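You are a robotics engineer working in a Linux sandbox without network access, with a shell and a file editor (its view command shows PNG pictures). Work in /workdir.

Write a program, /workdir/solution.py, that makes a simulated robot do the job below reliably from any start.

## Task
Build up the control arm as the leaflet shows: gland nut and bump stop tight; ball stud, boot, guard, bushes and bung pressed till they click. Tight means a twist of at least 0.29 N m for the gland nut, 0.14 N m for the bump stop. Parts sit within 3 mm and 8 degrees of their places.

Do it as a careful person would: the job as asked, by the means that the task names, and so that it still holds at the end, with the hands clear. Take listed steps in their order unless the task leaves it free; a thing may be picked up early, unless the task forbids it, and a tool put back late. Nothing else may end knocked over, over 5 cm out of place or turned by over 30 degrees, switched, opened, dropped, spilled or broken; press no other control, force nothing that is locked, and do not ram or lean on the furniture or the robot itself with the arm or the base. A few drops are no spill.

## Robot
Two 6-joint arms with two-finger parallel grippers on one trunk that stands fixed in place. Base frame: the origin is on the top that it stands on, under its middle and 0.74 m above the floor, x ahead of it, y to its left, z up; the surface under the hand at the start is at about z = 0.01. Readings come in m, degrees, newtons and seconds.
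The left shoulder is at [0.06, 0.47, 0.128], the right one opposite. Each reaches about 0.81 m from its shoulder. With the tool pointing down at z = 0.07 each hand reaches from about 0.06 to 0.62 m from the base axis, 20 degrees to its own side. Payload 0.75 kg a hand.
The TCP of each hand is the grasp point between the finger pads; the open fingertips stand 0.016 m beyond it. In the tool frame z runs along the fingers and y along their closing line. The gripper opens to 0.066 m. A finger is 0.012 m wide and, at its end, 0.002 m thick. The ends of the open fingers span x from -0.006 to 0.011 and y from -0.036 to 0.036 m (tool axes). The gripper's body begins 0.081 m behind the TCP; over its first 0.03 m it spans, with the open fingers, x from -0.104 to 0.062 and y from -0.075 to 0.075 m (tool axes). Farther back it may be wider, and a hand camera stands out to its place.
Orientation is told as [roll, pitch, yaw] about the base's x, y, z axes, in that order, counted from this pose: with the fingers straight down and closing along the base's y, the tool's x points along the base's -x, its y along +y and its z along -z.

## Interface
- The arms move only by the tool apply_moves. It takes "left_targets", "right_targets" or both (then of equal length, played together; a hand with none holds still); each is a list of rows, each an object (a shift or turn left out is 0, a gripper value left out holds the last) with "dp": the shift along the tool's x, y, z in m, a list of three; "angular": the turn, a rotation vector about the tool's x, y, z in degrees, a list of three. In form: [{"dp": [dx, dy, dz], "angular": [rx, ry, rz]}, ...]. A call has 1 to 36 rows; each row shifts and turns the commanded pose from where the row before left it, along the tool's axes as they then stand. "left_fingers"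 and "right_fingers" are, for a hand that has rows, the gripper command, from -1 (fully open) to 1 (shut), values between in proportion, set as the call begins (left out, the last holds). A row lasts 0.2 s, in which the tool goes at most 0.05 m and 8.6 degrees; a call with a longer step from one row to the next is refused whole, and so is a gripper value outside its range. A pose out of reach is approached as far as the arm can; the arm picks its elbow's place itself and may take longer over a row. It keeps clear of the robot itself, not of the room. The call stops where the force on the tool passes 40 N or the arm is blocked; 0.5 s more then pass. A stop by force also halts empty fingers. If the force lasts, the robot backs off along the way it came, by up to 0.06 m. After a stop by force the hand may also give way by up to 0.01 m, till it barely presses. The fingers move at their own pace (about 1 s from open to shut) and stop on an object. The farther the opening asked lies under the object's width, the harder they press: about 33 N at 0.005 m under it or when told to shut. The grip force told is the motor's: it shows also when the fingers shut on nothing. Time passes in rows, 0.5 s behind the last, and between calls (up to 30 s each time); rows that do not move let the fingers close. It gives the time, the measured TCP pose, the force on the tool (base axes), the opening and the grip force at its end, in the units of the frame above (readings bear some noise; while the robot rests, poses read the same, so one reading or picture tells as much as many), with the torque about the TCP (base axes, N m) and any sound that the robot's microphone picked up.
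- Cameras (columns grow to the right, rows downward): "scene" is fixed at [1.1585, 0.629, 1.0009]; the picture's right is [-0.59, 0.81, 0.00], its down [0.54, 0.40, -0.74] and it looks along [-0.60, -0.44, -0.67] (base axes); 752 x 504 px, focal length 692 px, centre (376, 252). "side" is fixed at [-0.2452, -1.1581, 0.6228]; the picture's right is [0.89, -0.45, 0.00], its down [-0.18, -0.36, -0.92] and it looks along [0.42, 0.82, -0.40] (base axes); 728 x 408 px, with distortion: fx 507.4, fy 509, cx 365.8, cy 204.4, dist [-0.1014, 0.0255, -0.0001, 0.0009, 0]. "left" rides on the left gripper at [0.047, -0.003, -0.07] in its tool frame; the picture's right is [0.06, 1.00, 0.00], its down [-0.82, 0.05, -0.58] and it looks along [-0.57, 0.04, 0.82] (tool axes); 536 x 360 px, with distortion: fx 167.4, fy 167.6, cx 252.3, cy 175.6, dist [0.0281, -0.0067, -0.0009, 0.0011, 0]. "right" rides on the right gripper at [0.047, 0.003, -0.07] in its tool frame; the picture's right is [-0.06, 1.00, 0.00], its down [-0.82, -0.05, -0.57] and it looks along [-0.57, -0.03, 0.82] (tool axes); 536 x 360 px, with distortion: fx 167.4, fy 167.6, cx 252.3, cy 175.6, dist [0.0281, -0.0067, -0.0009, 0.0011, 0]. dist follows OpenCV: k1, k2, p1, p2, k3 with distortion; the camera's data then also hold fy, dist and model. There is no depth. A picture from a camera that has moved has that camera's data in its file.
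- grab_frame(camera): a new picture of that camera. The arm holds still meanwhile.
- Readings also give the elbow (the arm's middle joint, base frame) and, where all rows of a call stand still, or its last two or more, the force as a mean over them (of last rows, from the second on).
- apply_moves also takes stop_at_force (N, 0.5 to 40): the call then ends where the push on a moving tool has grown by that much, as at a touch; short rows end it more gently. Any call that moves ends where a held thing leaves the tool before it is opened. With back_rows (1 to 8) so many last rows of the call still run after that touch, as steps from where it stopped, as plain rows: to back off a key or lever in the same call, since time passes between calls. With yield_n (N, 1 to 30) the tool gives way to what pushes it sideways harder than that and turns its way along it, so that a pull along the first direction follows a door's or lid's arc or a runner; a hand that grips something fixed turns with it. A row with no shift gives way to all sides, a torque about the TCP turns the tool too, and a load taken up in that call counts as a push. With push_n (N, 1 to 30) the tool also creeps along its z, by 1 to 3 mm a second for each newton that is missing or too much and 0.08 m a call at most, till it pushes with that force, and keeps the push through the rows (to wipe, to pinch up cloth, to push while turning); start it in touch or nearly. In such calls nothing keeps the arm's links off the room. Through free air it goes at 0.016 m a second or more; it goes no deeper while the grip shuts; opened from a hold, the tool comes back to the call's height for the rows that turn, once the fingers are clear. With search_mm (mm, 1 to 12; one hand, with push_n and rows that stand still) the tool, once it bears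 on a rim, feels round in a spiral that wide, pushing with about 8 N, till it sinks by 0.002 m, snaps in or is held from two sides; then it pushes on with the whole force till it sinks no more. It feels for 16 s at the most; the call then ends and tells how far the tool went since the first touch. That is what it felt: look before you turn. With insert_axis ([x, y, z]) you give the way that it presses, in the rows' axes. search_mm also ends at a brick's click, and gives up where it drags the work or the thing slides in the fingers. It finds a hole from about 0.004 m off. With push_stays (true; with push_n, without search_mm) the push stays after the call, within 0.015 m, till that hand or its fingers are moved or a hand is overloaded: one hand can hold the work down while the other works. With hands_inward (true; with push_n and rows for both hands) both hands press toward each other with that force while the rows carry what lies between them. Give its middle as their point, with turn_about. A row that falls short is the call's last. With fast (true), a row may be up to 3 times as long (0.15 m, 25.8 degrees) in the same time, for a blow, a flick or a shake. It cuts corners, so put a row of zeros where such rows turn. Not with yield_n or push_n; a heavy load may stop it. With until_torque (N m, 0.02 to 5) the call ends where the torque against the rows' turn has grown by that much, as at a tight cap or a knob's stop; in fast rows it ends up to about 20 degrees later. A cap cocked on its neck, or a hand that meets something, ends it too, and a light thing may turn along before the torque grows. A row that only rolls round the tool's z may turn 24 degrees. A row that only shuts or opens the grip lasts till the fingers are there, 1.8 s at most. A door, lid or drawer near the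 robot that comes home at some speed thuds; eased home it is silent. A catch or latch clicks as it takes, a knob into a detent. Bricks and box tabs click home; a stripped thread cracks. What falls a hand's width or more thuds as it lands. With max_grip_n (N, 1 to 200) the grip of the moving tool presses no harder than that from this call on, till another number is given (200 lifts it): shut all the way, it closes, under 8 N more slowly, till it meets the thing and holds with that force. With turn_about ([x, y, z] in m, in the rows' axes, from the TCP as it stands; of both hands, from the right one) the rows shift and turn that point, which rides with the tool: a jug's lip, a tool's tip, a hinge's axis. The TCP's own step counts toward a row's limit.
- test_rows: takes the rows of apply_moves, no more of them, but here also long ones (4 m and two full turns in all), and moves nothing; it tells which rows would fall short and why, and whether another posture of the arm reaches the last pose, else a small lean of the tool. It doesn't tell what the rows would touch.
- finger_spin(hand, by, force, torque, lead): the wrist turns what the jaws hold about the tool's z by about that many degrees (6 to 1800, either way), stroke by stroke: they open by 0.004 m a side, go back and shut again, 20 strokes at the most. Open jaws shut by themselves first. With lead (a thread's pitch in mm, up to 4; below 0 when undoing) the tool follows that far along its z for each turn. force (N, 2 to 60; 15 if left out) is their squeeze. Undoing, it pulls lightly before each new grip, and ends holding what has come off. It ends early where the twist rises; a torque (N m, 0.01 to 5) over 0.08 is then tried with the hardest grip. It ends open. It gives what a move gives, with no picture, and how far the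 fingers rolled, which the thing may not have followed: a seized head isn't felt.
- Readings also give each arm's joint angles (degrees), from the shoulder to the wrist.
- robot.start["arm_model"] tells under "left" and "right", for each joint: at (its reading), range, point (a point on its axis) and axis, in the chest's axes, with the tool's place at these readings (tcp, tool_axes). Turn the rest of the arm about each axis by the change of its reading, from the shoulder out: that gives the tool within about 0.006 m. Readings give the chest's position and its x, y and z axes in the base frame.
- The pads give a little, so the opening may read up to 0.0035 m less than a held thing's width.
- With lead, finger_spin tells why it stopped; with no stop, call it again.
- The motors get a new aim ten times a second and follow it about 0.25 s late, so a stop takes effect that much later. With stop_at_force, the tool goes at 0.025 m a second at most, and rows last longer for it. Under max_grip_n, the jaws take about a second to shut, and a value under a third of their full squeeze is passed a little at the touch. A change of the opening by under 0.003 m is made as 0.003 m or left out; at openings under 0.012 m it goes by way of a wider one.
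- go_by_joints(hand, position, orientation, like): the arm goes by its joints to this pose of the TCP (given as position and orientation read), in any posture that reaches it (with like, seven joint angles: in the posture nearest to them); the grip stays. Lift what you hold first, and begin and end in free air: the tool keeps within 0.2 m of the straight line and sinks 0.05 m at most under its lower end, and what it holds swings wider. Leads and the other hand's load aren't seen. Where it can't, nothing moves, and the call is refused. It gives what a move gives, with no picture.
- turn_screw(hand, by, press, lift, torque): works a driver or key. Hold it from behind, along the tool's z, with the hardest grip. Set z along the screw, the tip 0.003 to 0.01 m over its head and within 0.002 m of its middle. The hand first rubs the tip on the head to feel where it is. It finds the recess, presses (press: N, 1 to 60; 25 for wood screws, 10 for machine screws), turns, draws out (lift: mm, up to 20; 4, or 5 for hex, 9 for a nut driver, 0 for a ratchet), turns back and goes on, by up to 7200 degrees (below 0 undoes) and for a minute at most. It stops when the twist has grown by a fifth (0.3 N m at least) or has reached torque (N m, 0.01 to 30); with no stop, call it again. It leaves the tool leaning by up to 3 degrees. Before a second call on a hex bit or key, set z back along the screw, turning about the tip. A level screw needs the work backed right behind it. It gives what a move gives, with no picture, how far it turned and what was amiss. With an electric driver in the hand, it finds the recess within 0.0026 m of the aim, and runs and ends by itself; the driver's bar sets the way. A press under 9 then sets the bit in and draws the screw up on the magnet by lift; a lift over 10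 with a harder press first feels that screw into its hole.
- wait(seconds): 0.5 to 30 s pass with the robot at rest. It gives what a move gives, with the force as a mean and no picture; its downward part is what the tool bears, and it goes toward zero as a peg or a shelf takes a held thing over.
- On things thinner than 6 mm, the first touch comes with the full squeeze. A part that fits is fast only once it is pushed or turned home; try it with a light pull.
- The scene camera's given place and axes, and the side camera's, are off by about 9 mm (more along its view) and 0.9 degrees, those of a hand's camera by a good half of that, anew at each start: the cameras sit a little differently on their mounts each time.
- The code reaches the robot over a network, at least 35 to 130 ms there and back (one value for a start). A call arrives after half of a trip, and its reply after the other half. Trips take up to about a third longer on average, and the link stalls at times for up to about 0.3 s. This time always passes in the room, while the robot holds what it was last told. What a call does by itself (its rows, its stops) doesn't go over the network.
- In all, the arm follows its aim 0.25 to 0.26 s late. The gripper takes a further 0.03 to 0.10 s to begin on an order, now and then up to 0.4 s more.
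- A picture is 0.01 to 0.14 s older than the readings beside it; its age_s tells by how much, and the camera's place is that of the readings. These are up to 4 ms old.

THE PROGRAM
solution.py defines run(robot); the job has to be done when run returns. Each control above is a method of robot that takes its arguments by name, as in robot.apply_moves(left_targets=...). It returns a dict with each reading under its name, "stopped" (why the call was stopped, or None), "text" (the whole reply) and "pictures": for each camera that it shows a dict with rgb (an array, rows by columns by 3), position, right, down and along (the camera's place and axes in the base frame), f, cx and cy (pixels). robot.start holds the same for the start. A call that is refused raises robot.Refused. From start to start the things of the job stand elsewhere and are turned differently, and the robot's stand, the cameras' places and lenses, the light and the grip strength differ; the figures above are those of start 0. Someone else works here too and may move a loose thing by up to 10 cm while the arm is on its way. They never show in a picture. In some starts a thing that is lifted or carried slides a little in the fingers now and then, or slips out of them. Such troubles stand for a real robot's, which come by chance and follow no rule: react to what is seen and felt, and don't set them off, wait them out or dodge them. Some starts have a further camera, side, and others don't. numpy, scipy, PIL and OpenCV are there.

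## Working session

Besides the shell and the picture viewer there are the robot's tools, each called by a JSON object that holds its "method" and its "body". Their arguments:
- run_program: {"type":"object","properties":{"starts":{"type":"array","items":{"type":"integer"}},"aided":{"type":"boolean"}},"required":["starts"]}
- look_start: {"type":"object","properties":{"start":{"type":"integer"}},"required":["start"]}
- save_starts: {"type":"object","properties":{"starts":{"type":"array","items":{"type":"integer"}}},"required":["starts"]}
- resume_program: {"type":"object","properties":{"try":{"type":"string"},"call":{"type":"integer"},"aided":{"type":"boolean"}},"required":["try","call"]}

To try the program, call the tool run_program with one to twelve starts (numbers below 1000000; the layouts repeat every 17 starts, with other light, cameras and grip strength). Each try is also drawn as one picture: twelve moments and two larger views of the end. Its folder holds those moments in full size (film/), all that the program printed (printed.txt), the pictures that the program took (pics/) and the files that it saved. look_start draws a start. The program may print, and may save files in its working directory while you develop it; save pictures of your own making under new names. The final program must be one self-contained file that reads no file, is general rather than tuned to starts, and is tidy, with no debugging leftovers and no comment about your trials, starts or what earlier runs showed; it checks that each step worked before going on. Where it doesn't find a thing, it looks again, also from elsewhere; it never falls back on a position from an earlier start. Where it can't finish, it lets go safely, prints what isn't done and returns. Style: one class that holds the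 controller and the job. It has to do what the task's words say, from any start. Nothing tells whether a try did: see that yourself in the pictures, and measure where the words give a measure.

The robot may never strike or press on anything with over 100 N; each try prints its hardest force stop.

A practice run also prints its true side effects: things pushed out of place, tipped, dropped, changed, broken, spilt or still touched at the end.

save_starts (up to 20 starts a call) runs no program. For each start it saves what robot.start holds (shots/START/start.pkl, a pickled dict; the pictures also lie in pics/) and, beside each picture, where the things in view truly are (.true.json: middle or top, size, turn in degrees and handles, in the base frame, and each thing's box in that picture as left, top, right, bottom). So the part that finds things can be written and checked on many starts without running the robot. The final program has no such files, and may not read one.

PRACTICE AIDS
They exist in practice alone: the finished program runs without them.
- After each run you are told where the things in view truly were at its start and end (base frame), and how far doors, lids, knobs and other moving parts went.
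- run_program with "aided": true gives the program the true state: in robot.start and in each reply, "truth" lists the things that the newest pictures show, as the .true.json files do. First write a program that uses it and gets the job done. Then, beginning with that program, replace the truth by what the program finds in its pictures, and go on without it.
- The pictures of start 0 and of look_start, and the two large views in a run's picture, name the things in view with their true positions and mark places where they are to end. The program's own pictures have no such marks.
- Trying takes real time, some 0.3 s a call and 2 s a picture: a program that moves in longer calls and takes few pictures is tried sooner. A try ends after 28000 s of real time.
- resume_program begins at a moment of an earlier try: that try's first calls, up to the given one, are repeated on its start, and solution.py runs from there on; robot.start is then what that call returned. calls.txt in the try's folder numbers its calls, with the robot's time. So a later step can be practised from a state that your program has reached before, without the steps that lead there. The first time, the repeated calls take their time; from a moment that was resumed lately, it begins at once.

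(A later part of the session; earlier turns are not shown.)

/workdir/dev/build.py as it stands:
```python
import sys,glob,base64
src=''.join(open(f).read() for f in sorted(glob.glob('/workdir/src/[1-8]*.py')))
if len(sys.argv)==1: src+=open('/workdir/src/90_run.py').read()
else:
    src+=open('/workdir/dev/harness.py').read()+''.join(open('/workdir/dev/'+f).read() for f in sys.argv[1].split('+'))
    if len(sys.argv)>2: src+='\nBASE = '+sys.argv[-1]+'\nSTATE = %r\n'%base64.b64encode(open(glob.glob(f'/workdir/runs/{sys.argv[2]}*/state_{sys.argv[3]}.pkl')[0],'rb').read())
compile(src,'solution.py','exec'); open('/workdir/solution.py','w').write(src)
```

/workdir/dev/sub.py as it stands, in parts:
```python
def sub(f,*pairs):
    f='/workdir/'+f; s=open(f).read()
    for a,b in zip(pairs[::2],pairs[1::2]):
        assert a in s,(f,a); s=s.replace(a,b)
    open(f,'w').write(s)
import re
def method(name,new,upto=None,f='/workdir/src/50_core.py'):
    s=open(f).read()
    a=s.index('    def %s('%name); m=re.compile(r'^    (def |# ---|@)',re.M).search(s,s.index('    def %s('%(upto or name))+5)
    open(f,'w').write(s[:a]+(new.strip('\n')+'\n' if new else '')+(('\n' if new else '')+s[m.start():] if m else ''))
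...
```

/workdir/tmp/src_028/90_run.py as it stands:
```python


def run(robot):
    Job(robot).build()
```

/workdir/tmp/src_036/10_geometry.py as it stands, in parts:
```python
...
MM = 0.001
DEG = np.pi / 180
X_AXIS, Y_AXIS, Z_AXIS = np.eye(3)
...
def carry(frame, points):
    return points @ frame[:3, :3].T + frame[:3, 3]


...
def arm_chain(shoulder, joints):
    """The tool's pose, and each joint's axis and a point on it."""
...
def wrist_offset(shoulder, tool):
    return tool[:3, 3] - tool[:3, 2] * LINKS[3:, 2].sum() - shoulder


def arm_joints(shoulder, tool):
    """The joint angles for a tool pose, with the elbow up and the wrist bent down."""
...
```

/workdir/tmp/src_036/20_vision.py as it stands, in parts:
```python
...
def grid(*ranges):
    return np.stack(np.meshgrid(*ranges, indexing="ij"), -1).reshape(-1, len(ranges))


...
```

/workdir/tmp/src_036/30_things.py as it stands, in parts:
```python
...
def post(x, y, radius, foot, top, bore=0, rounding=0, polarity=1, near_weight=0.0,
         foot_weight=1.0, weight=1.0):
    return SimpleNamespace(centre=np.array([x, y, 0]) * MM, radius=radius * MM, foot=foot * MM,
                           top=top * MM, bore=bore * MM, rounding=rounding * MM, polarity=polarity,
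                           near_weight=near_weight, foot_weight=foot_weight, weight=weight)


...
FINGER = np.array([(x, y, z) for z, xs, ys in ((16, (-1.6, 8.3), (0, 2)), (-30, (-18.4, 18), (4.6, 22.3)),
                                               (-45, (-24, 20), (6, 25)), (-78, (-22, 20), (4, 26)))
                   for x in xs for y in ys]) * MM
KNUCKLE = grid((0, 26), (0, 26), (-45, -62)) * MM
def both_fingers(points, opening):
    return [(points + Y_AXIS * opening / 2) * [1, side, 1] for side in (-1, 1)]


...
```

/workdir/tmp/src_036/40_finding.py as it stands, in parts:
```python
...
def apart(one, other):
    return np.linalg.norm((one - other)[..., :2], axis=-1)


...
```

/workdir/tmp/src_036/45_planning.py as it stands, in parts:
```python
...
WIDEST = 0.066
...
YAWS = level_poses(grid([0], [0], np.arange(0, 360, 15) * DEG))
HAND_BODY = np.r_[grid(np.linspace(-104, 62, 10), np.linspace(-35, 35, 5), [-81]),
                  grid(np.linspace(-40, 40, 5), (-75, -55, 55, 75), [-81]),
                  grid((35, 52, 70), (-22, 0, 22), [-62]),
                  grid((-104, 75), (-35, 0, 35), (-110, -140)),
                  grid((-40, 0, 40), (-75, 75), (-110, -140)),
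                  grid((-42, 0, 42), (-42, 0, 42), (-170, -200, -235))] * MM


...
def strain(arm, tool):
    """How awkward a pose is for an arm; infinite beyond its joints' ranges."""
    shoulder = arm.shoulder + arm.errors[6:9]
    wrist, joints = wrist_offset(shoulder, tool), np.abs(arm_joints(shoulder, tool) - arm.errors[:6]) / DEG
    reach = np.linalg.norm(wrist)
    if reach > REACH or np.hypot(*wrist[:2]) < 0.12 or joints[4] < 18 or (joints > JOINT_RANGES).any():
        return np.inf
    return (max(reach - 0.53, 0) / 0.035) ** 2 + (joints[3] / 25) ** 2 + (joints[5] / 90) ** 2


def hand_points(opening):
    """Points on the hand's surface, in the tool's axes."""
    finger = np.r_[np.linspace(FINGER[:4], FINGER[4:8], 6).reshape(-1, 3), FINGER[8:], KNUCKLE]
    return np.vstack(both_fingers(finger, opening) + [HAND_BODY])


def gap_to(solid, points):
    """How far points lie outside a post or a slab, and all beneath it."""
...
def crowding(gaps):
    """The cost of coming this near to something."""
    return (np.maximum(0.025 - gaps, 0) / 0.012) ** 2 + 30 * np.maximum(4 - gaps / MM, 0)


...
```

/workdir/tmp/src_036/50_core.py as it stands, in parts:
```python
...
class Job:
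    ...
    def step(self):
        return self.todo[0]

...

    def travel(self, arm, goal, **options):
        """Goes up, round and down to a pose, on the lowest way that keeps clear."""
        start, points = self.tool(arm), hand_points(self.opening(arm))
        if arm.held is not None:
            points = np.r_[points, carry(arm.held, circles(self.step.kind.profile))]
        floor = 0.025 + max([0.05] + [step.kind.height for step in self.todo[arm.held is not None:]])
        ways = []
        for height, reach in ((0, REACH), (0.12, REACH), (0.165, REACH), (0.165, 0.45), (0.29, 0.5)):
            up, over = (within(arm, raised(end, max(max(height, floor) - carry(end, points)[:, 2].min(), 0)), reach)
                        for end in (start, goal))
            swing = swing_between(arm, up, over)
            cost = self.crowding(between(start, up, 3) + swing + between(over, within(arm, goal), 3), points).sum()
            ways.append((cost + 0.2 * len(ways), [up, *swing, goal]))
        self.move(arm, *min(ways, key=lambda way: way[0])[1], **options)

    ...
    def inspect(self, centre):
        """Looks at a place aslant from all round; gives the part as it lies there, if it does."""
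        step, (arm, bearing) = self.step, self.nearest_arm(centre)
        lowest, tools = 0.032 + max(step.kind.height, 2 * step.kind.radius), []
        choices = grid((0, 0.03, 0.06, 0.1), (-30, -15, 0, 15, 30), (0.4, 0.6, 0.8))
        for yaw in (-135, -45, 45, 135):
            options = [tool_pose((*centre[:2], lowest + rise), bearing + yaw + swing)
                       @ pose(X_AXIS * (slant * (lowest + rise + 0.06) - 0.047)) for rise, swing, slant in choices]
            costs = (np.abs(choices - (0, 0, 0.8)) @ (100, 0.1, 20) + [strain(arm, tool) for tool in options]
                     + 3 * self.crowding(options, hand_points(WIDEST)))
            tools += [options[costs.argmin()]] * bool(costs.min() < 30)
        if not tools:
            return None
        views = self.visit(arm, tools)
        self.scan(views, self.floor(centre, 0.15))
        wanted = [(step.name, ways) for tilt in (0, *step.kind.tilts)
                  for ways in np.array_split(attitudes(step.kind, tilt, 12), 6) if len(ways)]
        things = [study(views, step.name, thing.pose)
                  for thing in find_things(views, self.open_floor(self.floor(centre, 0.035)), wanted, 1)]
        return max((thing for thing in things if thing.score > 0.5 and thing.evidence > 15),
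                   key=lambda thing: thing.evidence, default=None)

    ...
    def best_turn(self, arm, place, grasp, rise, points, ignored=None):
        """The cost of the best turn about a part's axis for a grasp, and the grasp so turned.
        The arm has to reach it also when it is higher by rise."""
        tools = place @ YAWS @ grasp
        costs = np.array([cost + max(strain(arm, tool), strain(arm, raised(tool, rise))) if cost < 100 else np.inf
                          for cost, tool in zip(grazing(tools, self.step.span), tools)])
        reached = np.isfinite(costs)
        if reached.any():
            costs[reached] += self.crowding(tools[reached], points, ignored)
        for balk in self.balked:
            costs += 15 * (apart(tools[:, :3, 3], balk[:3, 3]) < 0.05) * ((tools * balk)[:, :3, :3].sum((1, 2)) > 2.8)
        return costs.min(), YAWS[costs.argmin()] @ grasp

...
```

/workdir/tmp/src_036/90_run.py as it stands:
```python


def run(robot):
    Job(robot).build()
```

```bash
cd /workdir/dev; cat > /tmp/e.py <<'E'
from sub import *
sub('src/45_planning.py','''HAND_BODY = np.r_[grid(np.linspace(-104, 62, 10), np.linspace(-35, 35, 5), [-81]),
                  grid(np.linspace(-40, 40, 5), (-75, -55, 55, 75), [-81]),
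                  grid((35, 52, 70), (-22, 0, 22), [-62]),
                  grid((-104, 75), (-35, 0, 35), (-110, -140)),
                  grid((-40, 0, 40), (-75, 75), (-110, -140)),
                  grid((-42, 0, 42), (-42, 0, 42), (-170, -200, -235))] * MM
''','''GRIPPER_BODY = np.r_[grid(np.linspace(-104, 62, 10), np.linspace(-35, 35, 5), [-81]),
                     grid(np.linspace(-40, 40, 5), (-75, -55, 55, 75), [-81]),
                     grid((-104, 75), (-35, 0, 35), (-110, -140)),
                     grid((-40, 0, 40), (-75, 75), (-110, -140)),
                     grid((-42, 0, 42), (-42, 0, 42), (-170, -200, -235))] * MM
HAND_BODY = np.r_[GRIPPER_BODY, grid((35, 52, 70), (-22, 0, 22), [-62]) * MM]
FINGER_BODY = np.r_[np.linspace(FINGER[:4], FINGER[4:8], 6).reshape(-1, 3), FINGER[8:], KNUCKLE]
# An arm keeps its gripper, where it reads it to be, out of a zone round its own base.
OPEN_GRIPPER = np.vstack(both_fingers(FINGER_BODY, WIDEST) + [GRIPPER_BODY])
BASE_ZONE = post(0, 0, 112, 0, 104)
''','''    wrist, joints = wrist_offset(shoulder, tool), np.abs(arm_joints(shoulder, tool) - arm.errors[:6]) / DEG
    reach = np.linalg.norm(wrist)
''','''    wrist, angles = wrist_offset(shoulder, tool), arm_joints(shoulder, tool) - arm.errors[:6]
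    reach, joints = np.linalg.norm(wrist), np.abs(angles) / DEG
''','''    return (max(reach - 0.53, 0) / 0.035) ** 2 + (joints[3] / 25) ** 2 + (joints[5] / 90) ** 2
''','''    gripper = carry(arm_chain(arm.shoulder * Z_AXIS, angles)[0], OPEN_GRIPPER)
    return ((max(reach - 0.53, 0) / 0.035) ** 2 + (joints[3] / 25) ** 2 + (joints[5] / 90) ** 2
            + crowding(gap_to(BASE_ZONE, gripper).min()))
''','''    finger = np.r_[np.linspace(FINGER[:4], FINGER[4:8], 6).reshape(-1, 3), FINGER[8:], KNUCKLE]
    return np.vstack(both_fingers(finger, opening) + [HAND_BODY])''','''    return np.vstack(both_fingers(FINGER_BODY, opening) + [HAND_BODY])''')
sub('src/50_core.py','''        for balk in self.balked:
            costs += 15 * (apart(tools[:, :3, 3], balk[:3, 3]) < 0.05) * ((tools * balk)[:, :3, :3].sum((1, 2)) > 2.8)
''','','''            costs[reached] += self.crowding(tools[reached], points, ignored)
''','''            costs[reached] += self.crowding(tools[reached], points, ignored) + self.wariness(tools[reached])
''','''    def travel(self, arm, goal''','''    def wariness(self, tools):
        """The cost of poses like those in which a hand has been balked during this step."""
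        return 15 * sum((apart(tools[:, :3, 3], balk[:3, 3]) < 0.05) & ((tools * balk)[:, :3, :3].sum((1, 2)) > 2.8)
                        for balk in self.balked)

    def travel(self, arm, goal''','''+ 3 * self.crowding(options, hand_points(WIDEST)))''','''+ 3 * self.crowding(options, hand_points(WIDEST)) + self.wariness(np.array(options)))''')
E
PYTHONPATH=. python3 /tmp/e.py; (time python3 t_plan.py > ../tmp/plan_after.txt) 2>&1 | grep real; diff <(sed 's/ [0-9]*$//' ../tmp/plan_before.txt) <(sed 's/ [0-9]*$//' ../tmp/plan_after.txt); cat w.py; cat harness.py
```

```text
real	1m20.557s
1c1
< 0 [ 0.37 -0.11]  cup:l0/0 stud:l20/6 ring:l0/1 nut:l10/21>(0.18,0.08) nut:lnan/1 boot:l0/1 guar:l0/1 bush:r0/0 bush:r0/0 slee:r0/0 slee:r0/0 stop:r0/1 bung:r0/0
---
> 0 [ 0.37 -0.11]  cup:l0/0 stud:l20/6 ring:l0/1 nut:l10/21>(0.18,0.08) nut:lnan/1 boot:l0/1 guar:l0/1 bush:r0/0 bush:r0/0 slee:r0/0 slee:r0/0 stop:r10/21>(0.19,-0.15) stop:r0/0 bung:r0/0
3c3
< 2 [0.32 0.04]  cup:l0/0 stud:l0/0 ring:l0/1 nut:l0/0 boot:l10/1 guar:l0/0 bush:r0/0 bush:r20/22>(0.28,-0.23) bush:r0/0 slee:r10/1 slee:r0/0 stop:r0/20>(0.14,-0.02) stop:l0/0 bung:r0/0
---
> 2 [0.32 0.04]  cup:l0/0 stud:l0/0 ring:l0/1 nut:l0/0 boot:l10/4 guar:l10/2 bush:r0/0 bush:r20/22>(0.28,-0.23) bush:r0/0 slee:r10/1 slee:r0/0 stop:r0/20>(0.14,-0.02) stop:l0/0 bung:r0/0
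6c6
< 6 [ 0.27 -0.11]  cup:l0/0 stud:r10/3 ring:lnan/0 nut:l0/0 boot:l10/5 guar:l0/0 bush:r0/0 bush:r0/0 slee:r10/1 slee:r0/0 stop:r0/0 bung:r0/1
---
> 6 [ 0.27 -0.11]  cup:l0/0 stud:r10/3 ring:lnan/0 nut:l0/0 boot:l10/5 guar:l0/0 bush:r0/0 bush:r0/0 slee:r10/1 slee:r0/0 stop:r0/0 bung:r10/2
8c8
< 9 [0.37 0.1 ]  cup:l10/2 stud:l0/0 ring:l0/1 nut:l0/0 boot:l0/2 guar:l0/0 bush:r10/2 bush:r10/1 slee:r10/2 slee:r30/25>(0.20,0.01) slee:lnan/1 stop:r0/20>(0.19,-0.01) stop:lnan/0 bung:r10/6
---
> 9 [0.37 0.1 ]  cup:l10/2 stud:l0/0 ring:l0/1 nut:l0/0 boot:l0/2 guar:l0/0 bush:r10/2 bush:r10/1 slee:r10/2 slee:r30/25>(0.20,0.01) slee:lnan/1 stop:r0/20>(0.19,-0.01) stop:lnan/0 bung:r10/7
11c11
< 12 [ 0.37 -0.11]  cup:l10/2 stud:l10/1 ring:l0/1 nut:l0/1 boot:l20/23>(0.40,0.47) boot:l0/1 guar:l10/1 bush:r0/0 bush:r10/1 slee:r0/0 slee:r0/0 stop:r0/0 bung:r0/1
---
> 12 [ 0.37 -0.11]  cup:l10/2 stud:l10/1 ring:l0/1 nut:l0/1 boot:l20/23>(0.40,0.47) boot:l0/1 guar:l10/1 bush:r0/0 bush:r10/1 slee:r0/0 slee:r0/0 stop:r0/0 bung:r10/2
13c13
< 16 [ 0.37 -0.11]  cup:l10/2 stud:l0/1 ring:lnan/1 nut:l0/1 boot:l0/1 guar:l0/1 bush:r10/2 bush:r0/0 slee:r0/0 slee:r0/0 stop:r0/0 bung:r10/1
---
> 16 [ 0.37 -0.11]  cup:l10/2 stud:l0/1 ring:lnan/1 nut:l0/1 boot:l0/1 guar:l0/1 bush:r10/2 bush:r0/0 slee:r0/0 slee:r0/0 stop:r0/0 bung:r10/2
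# logging wrappers round the job's methods
import sys as _sys
def callers():
    f = _sys._getframe(); names = []
    while f:
        if 'self' in f.f_locals and isinstance(f.f_locals['self'], Job): names.append(f.f_code.co_name)
        f = f.f_back
    return '/'.join(n for n in names[::-1] if n not in ('build', 'do_step', 'play', 'move', 'act', 'fetch'))
def wrap(name, after=None, before=None):
    old = getattr(Job, name)
    def new(j, *a, **k):
        if before: before(j, *a, **k)
        r = old(j, *a, **k)
        if after: after(j, r, *a, **k)
        return r
    setattr(Job, name, new)
SEAT = [None]; LIMIT = 3000
def log_act(j, r, control, **k):
    if r['clock'] > LIMIT: raise SystemError('time cap')
    arm = j.arms[0] if 'left_targets' in k or k.get('hand') == 'left' else j.arms[1]
    c = callers(); T = j.tool(arm) @ (arm.held if arm.held is not None else pose(FINGERTIP))
    if ('install' in c or 'finish' in c) and SEAT[0] is not None and 'hover' not in c: T = inverse(SEAT[0]) @ T
    pr('  .', arm.hand[0], c, 'part' if arm.held is not None else 'tip', lean(T), 'w%.1f' % (j.opening(arm) * 1e3), 'F', r[arm.hand + '_ft_force'], *(['Tz', j.load(arm)[5], 'q6', round(j.wrist(arm), 1)] if 'screw' in c else []), {a: b for a, b in k.items() if a in ('push_n', 'search_mm')} or '', str(extra(r) or '').replace('stopped in ', '')[:90])
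wrap('act', log_act)
def tru(name):
    return [(t['centre'], t['tilt']) for t in P.truth or [] if t['name'] == name]
def desc(t): return f"{t.name.split()[0][0]}{t.name.split()[-1]}({t.middle[0]:.3f},{t.middle[1]:.3f}{'' if t.pose[2, 2] > .99 else ',tilt%.0f' % (np.arccos(np.clip(t.pose[2, 2], -1, 1)) / DEG)}{'' if t.pose[2, 3] < .001 else ',z%.0f' % (t.pose[2, 3] * 1e3)}){t.score:.2f}"
OLD = []
def b_scan(j, *a, **k): OLD[:] = j.things
wrap('scan', lambda j, r, *a, **k: pr('scan +', *[desc(t) for t in j.things if not any(t is o for o in OLD)], '-', *[desc(t) for t in OLD if not any(t.name == o.name and apart(t.middle, o.middle) < .01 for o in j.things)]), b_scan)
wrap('survey', lambda j, r: pr('survey', tw(j.fixture), 'leaflet', tw(j.leaflet), *[(len(a.sightings), (a.errors[:6] / DEG).round(1)) for a in j.arms]))
wrap('plan', lambda j, r, t: 'free_place' in callers() or pr('plan', desc(t), r.arm.hand, 'fit' if r.fitting else 'move', 'cost %.1f' % r.cost, 'lean %.0f' % (np.arccos(min(1, -r.grasp[2, 2])) / DEG), 'q', (arm_joints(r.arm.shoulder, t.pose @ r.grasp) / DEG).round()))
def a_hover(j, r, arm): SEAT[0] = r.copy(); pr('local', lean(inverse(raised(j.fixture @ pose(j.step.seat), .06)) @ r @ pose((0, 0, .06))), FITS[-1])
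wrap('hover', a_hover)
FITS = []; POSES = []
_fo = fit_outline
def fit_outline(*a):
    r = _fo(*a); FITS.append('%.2f/%.0f' % (r.support, r.count)); POSES.append(r.pose); del FITS[:-9], POSES[:-9]; return r
HELD = [None]
def b_past(j, arm, *a): HELD[0] = arm.held; del FITS[:], POSES[:]
def a_past(j, r, arm, *a):
    g = inverse(HELD[0]) @ pose(FINGERTIP)
    pr('inhand', *FITS, tw(pose(-FINGERTIP) @ arm.held @ g).tolist(), 'grip', (carry(inverse(arm.held), FINGERTIP)[2] * 1e3).round(1),
       'at', carry(j.tool(arm) @ arm.held, Z_AXIS * j.step.kind.height / 2).round(3).tolist(), tru(j.step.name))
wrap('look_past', a_past, b_past)
def a_look(j, v, arm): P.log[-1].update(camera=v.camera, mount=arm.mount, held=arm.held, opening=v.opening, tag=callers(), step=len(STEPS) - len(j.todo), fixture=j.fixture, leaflet=j.leaflet)
wrap('look', a_look)
_ex = examine
def examine(*a, **k):
    r = _ex(*a, **k)
    if _sys._getframe(1).f_code.co_name == 'pick': pr('close', desc(r), 'lift %.1f' % (r.lift * 1e3), tru(r.name))
    return r
STUDIED = []
_study = study
def study(*a):
    r = _study(*a); STUDIED.append(r); return r
def a_inspect(j, r, c):
    pr('INSPECT', (c[:2] * 1e3).round(), r and desc(r), tru(j.step.name), *['%.0f/%.0f:%.2f/%.0f' % (np.arccos(np.clip(t.pose[2, 2], -1, 1)) / DEG, np.arctan2(t.pose[1, 2], t.pose[0, 2]) / DEG, t.score, t.evidence) for t in sorted(STUDIED, key=lambda t: -t.evidence)[:5]]); STUDIED.clear()
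    P.log.append(dict(name='inspect', n=P.n, centre=c, things=list(j.things)))
wrap('inspect', a_inspect)
def b_step(j): SEAT[0] = None; checkpoint(j, 'STEP ' + j.step.name)
wrap('do_step', None, b_step)
_print = print
def print(*a, **k):
    _print(*a, **k)
    if 'file' not in k and P: pr('PRINT', *a)
def exp(j):
    if j.fixture is not None: Job.survey = lambda j: None
    j.build()


# ================================================================ dev harness
import pickle, time, base64, traceback
np.set_printoptions(precision=2, suppress=True, linewidth=200)
class Proxy:
    def __init__(s, robot):
        s._r = robot; s.start = robot.start; s.Refused = robot.Refused; s.log = []; s.last = robot.start
        s.truth = robot.start.get('truth'); s.out = open('out.txt', 'w'); s.n = BASE
    def __getattr__(s, name):
        def call(**k):
            r = getattr(s._r, name)(**k); s.n += 1
            if r.get('truth'): s.truth = r['truth']
            if name == 'grab_frame':
                s.log.append(dict(name='pic', n=s.n, cam=k['camera'], tag='', pic=r['pictures'][k['camera']], truth=r.get('truth'),
                                  state={a: b for a, b in s.last.items() if a not in ('pictures', 'text', 'truth')}))
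            else:
                if 'clock' in r: s.last = r
                s.log.append(dict(name=name, n=s.n, args=k, reply={a: b for a, b in r.items() if a != 'pictures'}))
            return r
        return call
P = None
def pr(*a):
    if P is None: print(*a)
    else: print(f'[{P.n} {P.last["clock"]:.0f}s]', *a, file=P.out, flush=True)
USUAL = ('hardest', 'clock', 'left_', 'right_', 'chest', 'left joints', 'right joints', 'text', 'pictures', 'truth', 'stopped')
def extra(r): return {k: v for k, v in r.items() if not k.startswith(USUAL) or (k == 'stopped' and v)}
def tw(T): return np.r_[T[:3, 3] * 1e3, turn_vector(T[:3, :3]) / DEG].round(1)
def lean(T): return np.r_[T[:3, 3] * 1e3, T[:2, 2] / DEG].round(1)
def truth(name): return [(np.array(t['centre']) * 1e3, t['tilt']) for t in P.truth or [] if t['name'] == name]
def state_of(job): return {k: v for k, v in vars(job).items() if k not in ('robot', 'readings')}
def checkpoint(job, tag):
    pickle.dump(state_of(job), open(f'state_{P.n}.pkl', 'wb')); pr('CHECKPOINT', P.n, tag)
STATE, BASE = None, 0
def run(robot):
    global P
    P = Proxy(robot)
    if STATE:
        job = Job.__new__(Job); vars(job).update(pickle.loads(base64.b64decode(STATE))); job.robot, job.readings = P, robot.start; vars(job).setdefault('fixed', vars(job).get('trunk')); [vars(job).setdefault(*kv) for kv in (('lost', None), ('balked', []), ('sounds', []))]; vars(job).pop('clicked', 0)
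        job.todo = STEPS[len(STEPS) - len(job.todo):]
        for t in job.things + job.fitted: t.kind = KINDS[t.name]
    else:
        job = Job(P)
    t = time.process_time()
    try: exp(job)
    except Exception: pr(traceback.format_exc()); print('EXCEPTION')
    finally:
        import resource; pr('cpu', round(time.process_time() - t), 'MB', resource.getrusage(0).ru_maxrss >> 10); pickle.dump(P.log, open('log.pkl', 'wb'))
```

```bash
cd /workdir/dev; python3 build.py w.py; awk 'length>120' ../src/*.py | wc -l
```

```text
0
```

{"method": "run_program", "body": {"starts": [43,26,34,36,40,46], "aided": true}}

```text
start 43: the program ran to its end; ended at 863 s after 638 calls; force stops 0; side effects: none; picture: runs/039_start43/film.png
truly, at the start (base frame, m): ball cup middle [0.539, 0.141, 0.009], turned 38.0 degrees; bearing ring middle [0.613, 0.476, 0.005], turned -13.0 degrees; bush sleeve middle [0.376, -0.325, 0.024], turned -156.0 degrees; bush sleeve middle [0.543, -0.02, 0.024], turned 80.0 degrees; ball stud middle [0.314, 0.367, 0.047], turned 6.0 degrees; gland nut middle [0.474, 0.44, 0.009], turned -72.0 degrees; joint boot middle [0.394, 0.315, 0.012], turned 151.0 degrees; stud guard middle [0.204, 0.22, 0.033], turned -120.0 degrees; small arm bush middle [0.154, -0.098, 0.022], turned 105.0 degrees; large arm bush middle [0.384, -0.183, 0.022], turned -63.0 degrees; bump stop middle [0.499, -0.334, 0.02], turned 99.0 degrees; drain bung middle [0.176, -0.358, 0.01], turned 175.0 degrees; leaflet middle [0.697, 0.101, 0.133], turned -86.0 degrees
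truly, at the end (base frame, m): ball cup middle [0.335, 0.25, 0.046], turned 39.0 degrees; bearing ring middle [0.335, 0.25, 0.059], turned -43.0 degrees; bush sleeve middle [0.31, 0.015, 0.046], turned -129.0 degrees; bush sleeve middle [0.435, -0.055, 0.046], turned 56.0 degrees; ball stud middle [0.335, 0.25, 0.089], turned -12.0 degrees; gland nut middle [0.335, 0.25, 0.065], turned -111.0 degrees; joint boot middle [0.335, 0.25, 0.081], turned -149.0 degrees; stud guard middle [0.335, 0.25, 0.104], turned -105.0 degrees; small arm bush middle [0.31, 0.015, 0.045], turned 90.0 degrees; large arm bush middle [0.435, -0.055, 0.045], turned -60.0 degrees; bump stop middle [0.333, 0.155, 0.074], turned 179.0 degrees; drain bung middle [0.387, 0.025, 0.063], turned 25.0 degrees; parts bin middle [0.715, -0.43, 0.063], turned -88.0 degrees
large arm bush: it caught on the way into its seat; trying again
The control arm is built up.

start 26: the program ran to its end; ended at 1001 s after 676 calls; force stops 0; side effects: none; picture: runs/039_start26/film.png
truly, at the start (base frame, m): ball cup middle [0.539, 0.141, 0.009], turned 38.0 degrees; bearing ring middle [0.613, 0.476, 0.005], turned -13.0 degrees; bush sleeve middle [0.376, -0.325, 0.024], turned -156.0 degrees; bush sleeve middle [0.543, -0.02, 0.024], turned 80.0 degrees; ball stud middle [0.314, 0.367, 0.047], turned 6.0 degrees; gland nut middle [0.474, 0.44, 0.009], turned -72.0 degrees; joint boot middle [0.394, 0.315, 0.012], turned 151.0 degrees; stud guard middle [0.204, 0.22, 0.033], turned -120.0 degrees; small arm bush middle [0.154, -0.098, 0.022], turned 105.0 degrees; large arm bush middle [0.384, -0.183, 0.022], turned -63.0 degrees; bump stop middle [0.499, -0.334, 0.02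], turned 99.0 degrees; drain bung middle [0.176, -0.358, 0.01], turned 175.0 degrees; leaflet middle [0.697, 0.101, 0.133], turned -86.0 degrees
truly, at the end (base frame, m): ball cup middle [0.335, 0.25, 0.046], turned 50.0 degrees; bearing ring middle [0.335, 0.25, 0.059], turned -42.0 degrees; bush sleeve middle [0.31, 0.015, 0.046], turned -129.0 degrees; bush sleeve middle [0.435, -0.055, 0.046], turned 61.0 degrees; ball stud middle [0.335, 0.25, 0.089], turned 39.0 degrees; gland nut middle [0.335, 0.25, 0.065], turned -110.0 degrees; joint boot middle [0.335, 0.25, 0.081], turned -149.0 degrees; stud guard middle [0.335, 0.25, 0.104], turned -106.0 degrees; small arm bush middle [0.31, 0.015, 0.045], turned 89.0 degrees; large arm bush middle [0.435, -0.055, 0.045], turned -63.0 degrees; bump stop middle [0.333, 0.155, 0.074], turned -174.0 degrees; drain bung middle [0.387, 0.025, 0.063], turned 24.0 degrees; parts bin middle [0.715, -0.43, 0.063], turned -88.0 degrees
ball stud: it slipped out of the fingers; trying again
ball stud: it slipped out of the fingers; trying again
The control arm is built up.

start 34: the program ran to its end; ended at 1627 s after 911 calls; force stops 1, the hardest at 40 N; side effects: none; picture: runs/039_start34/film.png
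truly, at the start (base frame, m): ball cup middle [0.239, 0.285, 0.009], turned 42.0 degrees; bearing ring middle [0.302, 0.24, 0.005], turned -110.0 degrees; bush sleeve middle [0.369, -0.367, 0.024], turned -130.0 degrees; bush sleeve middle [0.27, -0.398, 0.024], turned 164.0 degrees; ball stud middle [0.627, 0.263, 0.047], turned 116.0 degrees; gland nut middle [0.555, 0.162, 0.009], turned 138.0 degrees; joint boot middle [0.552, 0.426, 0.012], turned -136.0 degrees; stud guard middle [0.453, 0.298, 0.033], turned 168.0 degrees; small arm bush middle [0.123, -0.222, 0.022], turned 38.0 degrees; large arm bush middle [0.434, -0.456, 0.022], turned -137.0 degrees; bump stop middle [0.215, -0.48, 0.02], turned 30.0 degrees; drain bung middle [0.328, -0.487, 0.01], turned -18.0 degrees; leaflet middle [0.663, -0.132, 0.133], turned -95.0 degrees
truly, at the end (base frame, m): ball cup middle [0.335, 0.05, 0.046], turned 24.0 degrees; bearing ring middle [0.335, 0.05, 0.059], turned -125.0 degrees; bush sleeve middle [0.435, -0.255, 0.046], turned -116.0 degrees; bush sleeve middle [0.31, -0.185, 0.046], turned -168.0 degrees; ball stud middle [0.335, 0.05, 0.089], turned 73.0 degrees; gland nut middle [0.335, 0.05, 0.065], turned 94.0 degrees; joint boot middle [0.335, 0.05, 0.081], turned 164.0 degrees; stud guard middle [0.335, 0.05, 0.104], turned 138.0 degrees; small arm bush middle [0.31, -0.185, 0.045], turned 7.0 degrees; large arm bush middle [0.435, -0.255, 0.045], turned -106.0 degrees; bump stop middle [0.333, -0.045, 0.074], turned -40.0 degrees; drain bung middle [0.387, -0.175, 0.063], turned 32.0 degrees
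gland nut: it is no longer there; trying again
The control arm is built up.

start 36: the program ran to its end; ended at 972 s after 646 calls; force stops 0; side effects: none; picture: runs/039_start36/film.png
truly, at the start (base frame, m): ball cup middle [0.372, 0.42, 0.009], turned 157.0 degrees; bearing ring middle [0.172, 0.128, 0.005], turned 135.0 degrees; bush sleeve middle [0.491, -0.113, 0.024], turned -93.0 degrees; bush sleeve middle [0.336, -0.355, 0.024], turned 171.0 degrees; ball stud middle [0.295, 0.323, 0.047], turned -147.0 degrees; gland nut middle [0.51, 0.198, 0.009], turned -176.0 degrees; joint boot middle [0.149, 0.347, 0.012], turned -148.0 degrees; stud guard middle [0.222, 0.411, 0.033], turned 79.0 degrees; small arm bush middle [0.507, -0.04, 0.022], turned 33.0 degrees; large arm bush middle [0.095, -0.242, 0.022], turned -102.0 degrees; bump stop middle [0.371, -0.213, 0.02], turned -133.0 degrees; drain bung middle [0.296, -0.468, 0.01], turned 171.0 degrees; leaflet middle [0.676, 0.011, 0.133], turned -89.0 degrees
truly, at the end (base frame, m): ball cup middle [0.285, 0.2, 0.046], turned 113.0 degrees; bearing ring middle [0.285, 0.2, 0.059], turned 104.0 degrees; bush sleeve middle [0.385, -0.105, 0.046], turned -80.0 degrees; bush sleeve middle [0.26, -0.035, 0.046], turned -154.0 degrees; ball stud middle [0.285, 0.2, 0.089], turned -160.0 degrees; gland nut middle [0.285, 0.2, 0.065], turned 167.0 degrees; joint boot middle [0.285, 0.2, 0.081], turned -149.0 degrees; stud guard middle [0.285, 0.2, 0.104], turned 53.0 degrees; small arm bush middle [0.26, -0.035, 0.045], turned 47.0 degrees; large arm bush middle [0.385, -0.105, 0.045], turned -148.0 degrees; bump stop middle [0.283, 0.105, 0.074], turned -52.0 degrees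; drain bung middle [0.337, -0.025, 0.063], turned -131.0 degrees; parts bin middle [0.665, -0.48, 0.063], turned -88.0 degrees
bush sleeve: it caught on the way into its seat; trying again
bush sleeve: it caught on the way into its seat; trying again
The control arm is built up.

start 40: the program ran to its end; ended at 534 s after 320 calls; force stops 0; side effects: none; picture: runs/039_start40/film.png
truly, at the start (base frame, m): ball cup middle [0.284, 0.389, 0.009], turned -54.0 degrees; bearing ring middle [0.106, 0.239, 0.005], turned 148.0 degrees; bush sleeve middle [0.12, -0.335, 0.024], turned -77.0 degrees; bush sleeve middle [0.424, -0.419, 0.024], turned -36.0 degrees; ball stud middle [0.424, -0.033, 0.047], turned -84.0 degrees; gland nut middle [0.364, 0.307, 0.009], turned -66.0 degrees; joint boot middle [0.089, 0.034, 0.012], turned -149.0 degrees; stud guard middle [0.443, 0.125, 0.033], turned -141.0 degrees; small arm bush middle [0.436, -0.312, 0.022], turned 92.0 degrees; large arm bush middle [0.442, -0.14, 0.022], turned -140.0 degrees; bump stop middle [0.352, -0.419, 0.02], turned 140.0 degrees; drain bung middle [0.205, -0.416, 0.01], turned 139.0 degrees; leaflet middle [0.623, -0.041, 0.133], turned -92.0 degrees
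truly, at the end (base frame, m): ball cup middle [0.235, 0.05, 0.046], turned -97.0 degrees; bearing ring middle [0.235, 0.05, 0.059], turned 163.0 degrees; bush sleeve middle [0.12, -0.335, 0.024], turned -77.0 degrees; bush sleeve middle [0.424, -0.419, 0.024], turned -36.0 degrees; ball stud middle [0.235, 0.05, 0.089], turned -59.0 degrees; gland nut middle [0.235, 0.05, 0.065], turned -118.0 degrees; joint boot middle [-0.077, 0.005, 0.012], turned 152.0 degrees; stud guard middle [0.443, 0.125, 0.033], turned -141.0 degrees; small arm bush middle [0.436, -0.312, 0.022], turned 92.0 degrees; large arm bush middle [0.442, -0.14, 0.022], turned -140.0 degrees; bump stop middle [0.352, -0.419, 0.02], turned 140.0 degrees; drain bung middle [0.205, -0.416, 0.01], turned 139.0 degrees
joint boot: it slipped out of the fingers; trying again
joint boot: the right arm stopped: out of reach; trying again
joint boot: the right arm stopped: out of reach; trying again
joint boot: the right arm stopped: out of reach; trying again
joint boot: the right arm stopped: out of reach; trying again
joint boot: the right arm stopped: out of reach; trying again
joint boot: the right arm stopped: out of reach; trying again
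joint boot: the right arm stopped: out of reach; trying again
joint boot: the right arm stopped: out of reach; trying again
joint boot: the right arm stopped: out of reach; trying again
joint boot: the right arm stopped: out of reach; trying again
joint boot: the right arm stopped: out of reach; trying again
Stopped, since the joint boot couldn't be fitted. Not done: joint boot, stud guard, large arm bush, small arm bush, bush sleeve, bush sleeve, bump stop, drain bung.
The hands aren't clear yet, since the right arm stopped: out of reach.
The hands aren't clear yet, since the right arm stopped: out of reach.
The hands aren't clear yet, since the right arm stopped: out of reach.

start 46: the program ran to its end; ended at 1272 s after 946 calls; force stops 0; side effects: none; picture: runs/039_start46/film.png
truly, at the start (base frame, m): ball cup middle [0.201, -0.103, 0.009], turned 5.0 degrees; bearing ring middle [0.527, 0.291, 0.005], turned 8.0 degrees; bush sleeve middle [0.397, -0.4, 0.024], turned -148.0 degrees; bush sleeve middle [0.203, -0.3, 0.024], turned 106.0 degrees; ball stud middle [0.496, 0.154, 0.047], turned 96.0 degrees; gland nut middle [0.294, 0.199, 0.009], turned 90.0 degrees; joint boot middle [0.656, 0.252, 0.012], turned -68.0 degrees; stud guard middle [0.593, 0.362, 0.033], turned -132.0 degrees; small arm bush middle [0.61, -0.459, 0.022], turned -91.0 degrees; large arm bush middle [0.487, -0.446, 0.022], turned 86.0 degrees; bump stop middle [0.251, -0.367, 0.02], turned 138.0 degrees; drain bung middle [0.155, -0.344, 0.01], turned 6.0 degrees; leaflet middle [0.606, -0.102, 0.133], turned -93.0 degrees
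truly, at the end (base frame, m): ball cup middle [0.335, 0.05, 0.046], turned 35.0 degrees; bearing ring middle [0.335, 0.05, 0.059], turned -68.0 degrees; bush sleeve middle [0.435, -0.255, 0.046], turned -117.0 degrees; bush sleeve middle [0.31, -0.185, 0.046], turned 104.0 degrees; ball stud middle [0.335, 0.05, 0.089], turned 72.0 degrees; gland nut middle [0.335, 0.05, 0.065], turned 31.0 degrees; joint boot middle [0.335, 0.05, 0.081], turned -106.0 degrees; stud guard middle [0.335, 0.05, 0.104], turned -160.0 degrees; small arm bush middle [0.31, -0.185, 0.045], turned -50.0 degrees; large arm bush middle [0.435, -0.255, 0.045], turned 113.0 degrees; bump stop middle [0.333, -0.045, 0.074], turned 175.0 degrees; drain bung middle [0.387, -0.175, 0.063], turned -10.0 degrees
ball stud: it slipped out of the fingers; trying again
gland nut: the left arm stopped: stopped in row 1 (left hand): the held thing left the tool; the commanded pose is now the measured one; trying again
gland nut: the left arm stopped: stopped in row 2 (left hand): the held thing left the tool; the commanded pose is now the measured one; trying again
gland nut: the left arm stopped: stopped in row 2 (left hand): the held thing left the tool; the commanded pose is now the measured one; trying again
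gland nut: the left arm stopped: stopped in row 2 (left hand): the held thing left the tool; the commanded pose is now the measured one; trying again
gland nut: the left arm stopped: stopped in row 2 (left hand): the held thing left the tool; the commanded pose is now the measured one; trying again
gland nut: the left arm stopped: stopped in row 3 (left hand): the held thing left the tool; the commanded pose is now the measured one; trying again
gland nut: the left arm stopped: stopped in row 3 (left hand): the held thing left the tool; the commanded pose is now the measured one; trying again
gland nut: the left arm stopped: stopped in row 2 (left hand): the held thing left the tool; the commanded pose is now the measured one; trying again
gland nut: the left arm stopped: stopped in row 3 (left hand): the held thing left the tool; the commanded pose is now the measured one; trying again
large arm bush: it slipped out of the fingers; trying again
The control arm is built up.
```

```bash
cd /workdir/dev; cat lg; grep -n "STEP joint boot" ../runs/039_start40/out.txt; sed -n '/STEP joint boot/,$p' ../runs/039_start40/out.txt | cut -c1-220 | head -60
```

```text
#!/bin/bash
# lg run start from to [pattern]
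awk -v a=$3 -v b=$4 '{n=substr($1,2)+0} n>=a && n<=b' /workdir/runs/$(printf %03d $1)_start$2/out.txt | sed 's/array//g; s/  */ /g; s/\[ /[/g; s/ \]/]/g; s/install\///; s/finish\///' | grep -E "${5:-.}" | cut -c1-${W:-210}
222:[233 352s] CHECKPOINT 233 STEP joint boot
[233 352s] CHECKPOINT 233 STEP joint boot
[233 352s] plan jboot(0.090,0.034)0.89 left fit cost 4.4 lean 10 q [-81.  28.  92. -10.  64. -62.]
[234 355s]   . l approach/travel tip [93.2 32.3 88.5 -8.5  0.8] w66.0 F [0.2, -1.0, 1.7]  
[235 355s] scan + jboot(0.092,0.035)1.00 -
[236 357s]   . l pick tip [89.8 32.8 37.6 -9.6  2.3] w66.0 F [0.1, -1.1, 2.3]  
[237 357s] close jboot(0.092,0.035)0.92 lift 0.9 [([0.089, 0.034, 0.012], 0)]
[238 358s]   . l pick tip [89.2 33.  36.5 -9.7  2.4] w57.1 F [-0.4, 0.5, 0.7]  
[239 359s]   . l pick/sink tip [90.5 34.4 26.7 -9.8  2.8] w57.1 F [0.1, -0.5, 0.5]  
[240 360s]   . l pick/sink tip [93.7 34.  13.  -9.6  2.5] w57.1 F [-0.4, -1.1, 1.7]  
[241 362s]   . l pick/sink tip [94.  35.5  7.6 -9.4  2.3] w57.1 F [0.6, -0.3, 1.6]  
[242 362s]   . l pick/sink tip [93.  36.8  3.2 -9.5  2.8] w57.1 F [0.5, 2.4, 0.2]  
[243 363s]   . l pick/take/lift tip [91.5 38.2  3.1 -9.7  3.3] w41.1 F [0.6, 1.6, 0.3]  
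[244 364s]   . l pick/take/shut tip [91.2 37.9  3.1 -9.8  3.2] w33.7 F [0.3, 1.2, 0.1]  
[245 365s]   . l pick/take/shut tip [91.1 37.8  3.1 -9.8  3.2] w30.6 F [-0.1, 1.7, 0.2]  
[246 365s]   . l pick/take/shut tip [91.1 37.8  3.  -9.8  3.2] w29.2 F [-0.4, 0.2, 1.5]  
[247 367s]   . l pick/take/lift part [92.2 40.7 27.9  0.2 -1.4] w29.2 F [0.5, 0.1, -2.6]  
[248 367s] inhand 0.92/39 [1.6, -0.1, -1.6, 0.0, -0.2, -0.0] grip 0.2 at [0.091, 0.041, 0.041] [([0.089, 0.04, 0.039], 1)]
[249 374s]   . l put_down/travel part [ 82.5 178.2 297.   -0.3   1.1] w6.5 F [0.5, -3.0, 0.5]  {'stopped': 'row 15 (left hand): the held thing left the tool; the commanded pose is now t
[249 374s] PRINT joint boot: it slipped out of the fingers; trying again
[250 375s]   . l back_off/let_go tip [ 82.7 178.9 297.2  -4.6   8.2] w16.3 F [0.0, 0.2, 0.2]  
[251 375s]   . l back_off/let_go/lift tip [ 82.5 179.9 303.1  -4.5   8.2] w16.3 F [-0.5, 3.2, -3.1]  
[252 382s]   . l approach/recover/inspect/visit/travel tip [128.  132.4  62.6  -0.1  -0.3] w66.0 F [-0.3, -0.5, 1.1]  
[254 386s]   . l approach/recover/inspect/visit/travel tip [123.9 220.6  52.   -0.1  -0.2] w66.0 F [-0.1, -0.9, 0.6]  
[256 390s]   . l approach/recover/inspect/visit/travel tip [ 41.9 211.7  55.    0.2  -0.1] w66.0 F [-0.8, -0.9, 0.1]  
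[258 394s]   . l approach/recover/inspect/visit/travel tip [ 42.7 131.6  53.5  -0.2   0.2] w66.0 F [0.0, -0.2, 1.0]  
[259 394s] scan + -
[259 394s] INSPECT [ 85. 175.] None [([-0.077, 0.005, 0.012], 180)]
[260 403s]   . l approach/recover/look_round/visit/travel tip [ 85.6 171.  184.2  -0.1   1.4] w66.0 F [-0.2, 0.6, -1.9]  
[261 404s]   . l approach/recover/look_round/visit/travel tip [ 87.9 174.  192.   -0.1   1.2] w66.0 F [0.3, -1.1, -2.7]  
[263 408s]   . l approach/recover/look_round/visit/travel tip [ 86.7 177.3 205.6   0.    0.1] w66.0 F [0.4, -1.3, -1.2]  
[265 412s]   . l approach/recover/look_round/visit/travel tip [ 83.  175.3 206.2  -0.   -0.4] w66.0 F [0.7, -1.8, 0.3]  
[267 415s]   . l approach/recover/look_round/visit/travel tip [ 82.6 173.2 205.4   0.1  -0.5] w66.0 F [0.0, -4.3, 1.5]  
[268 415s] scan + nnest(0.320,0.171)0.95 jboot(-0.078,-0.000)0.80 -
[269 432s]   . l approach/recover/inspect/nearest_arm/make_room/park/travel tip [316.5 500.6 199.1  -1.   -1. ] w66.0 F [2.4, -0.7, 2.2]  
[270 439s]   . r approach/recover/inspect/visit/travel tip [-166.9  -44.8  139.4    1.4   -1.4] w65.6 F [2.1, -3.9, -1.0]  {'right hand out of reach, approached as far as the arm can': "row 29 (row 29: the arm wou
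[270 439s] PRINT joint boot: the right arm stopped: out of reach; trying again
[271 439s]   . r back_off/let_go tip [-167.   -44.5  139.4    1.4   -1.4] w65.6 F [2.4, -4.1, -1.6]  
[272 440s]   . r back_off/let_go/lift tip [-167.2  -42.4  144.     1.2   -1. ] w65.6 F [1.9, -4.3, -1.3]  {'right hand out of reach, approached as far as the arm can': "row 1 (row 1: the arm would
[272 440s] PRINT joint boot: the right arm stopped: out of reach; trying again
[273 441s]   . r back_off/let_go tip [-167.2  -42.3  144.1    1.2   -1. ] w65.6 F [2.0, -3.7, -1.6]  
[274 442s]   . r back_off/let_go/lift tip [-166.8  -42.1  156.9    1.3   -1.2] w65.6 F [2.6, -4.9, -2.2]  {'right hand out of reach, approached as far as the arm can': "row 2 (row 2: the arm would
[274 442s] PRINT joint boot: the right arm stopped: out of reach; trying again
[275 443s]   . r back_off/let_go tip [-166.8  -42.   157.2    1.3   -1.2] w65.6 F [2.4, -4.1, -2.2]  
[276 443s]   . r back_off/let_go/lift tip [-166.8  -41.9  157.3    1.3   -1.1] w65.6 F [2.2, -4.6, -2.2]  {'right hand out of reach, approached as far as the arm can': "row 1 (row 1: the arm would
[276 443s] PRINT joint boot: the right arm stopped: out of reach; trying again
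[277 444s]   . r back_off/let_go tip [-166.9  -41.8  157.4    1.2   -1.1] w65.6 F [2.7, -4.3, -2.1]  
[278 445s]   . r back_off/let_go/lift tip [-166.8  -42.1  167.7    1.2   -1.1] w65.6 F [1.8, -5.0, -2.5]  
[279 451s]   . r approach/recover/inspect/nearest_arm/make_room/park/travel tip [ 319.7 -494.6  195.    -1.6    1.1] w65.6 F [2.1, -0.7, 1.2]  
[280 459s]   . l approach/recover/inspect/visit/travel tip [142.7 145.   93.7   0.6   0.8] w66.0 F [0.2, -0.2, 1.3]  
[281 460s]   . l approach/recover/inspect/visit/travel tip [130.8 139.5  55.6   0.8   0.6] w66.0 F [0.2, -0.7, 1.2]  
[283 464s]   . l approach/recover/inspect/visit/travel tip [123.5 219.7  56.2   0.2  -0.3] w66.0 F [0.2, -0.2, 1.2]  
[285 468s]   . l approach/recover/inspect/visit/travel tip [ 42.2 211.3  51.7   0.    0. ] w66.0 F [0.4, 0.0, 1.3]  
[287 472s]   . l approach/recover/inspect/visit/travel tip [ 44.9 129.9  53.3   0.1   0.2] w66.0 F [0.4, -1.0, 0.6]  
[288 472s] scan + -
[288 472s] INSPECT [ 85. 175.] None [([-0.077, 0.005, 0.012], 180)]
[289 481s]   . l approach/recover/look_round/visit/travel tip [ 82.9 170.7 186.   -0.2   1.1] w66.0 F [-0.1, -1.4, -1.7]  
[290 483s]   . l approach/recover/look_round/visit/travel tip [ 86.5 175.3 193.9  -0.1   1.6] w66.0 F [-0.1, -0.6, -1.2]  
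[292 486s]   . l approach/recover/look_round/visit/travel tip [ 86.2 178.  206.5  -0.1  -0.3] w66.0 F [-0.7, 0.4, -1.1]  
[294 490s]   . l approach/recover/look_round/visit/travel tip [ 84.1 176.1 207.2   0.1  -0.7] w66.0 F [-0.2, -0.2, -0.9]  
[296 493s]   . l approach/recover/look_round/visit/travel tip [ 82.1 173.  206.    0.   -0.3] w66.0 F [-0.2, 1.0, -0.6]  
```

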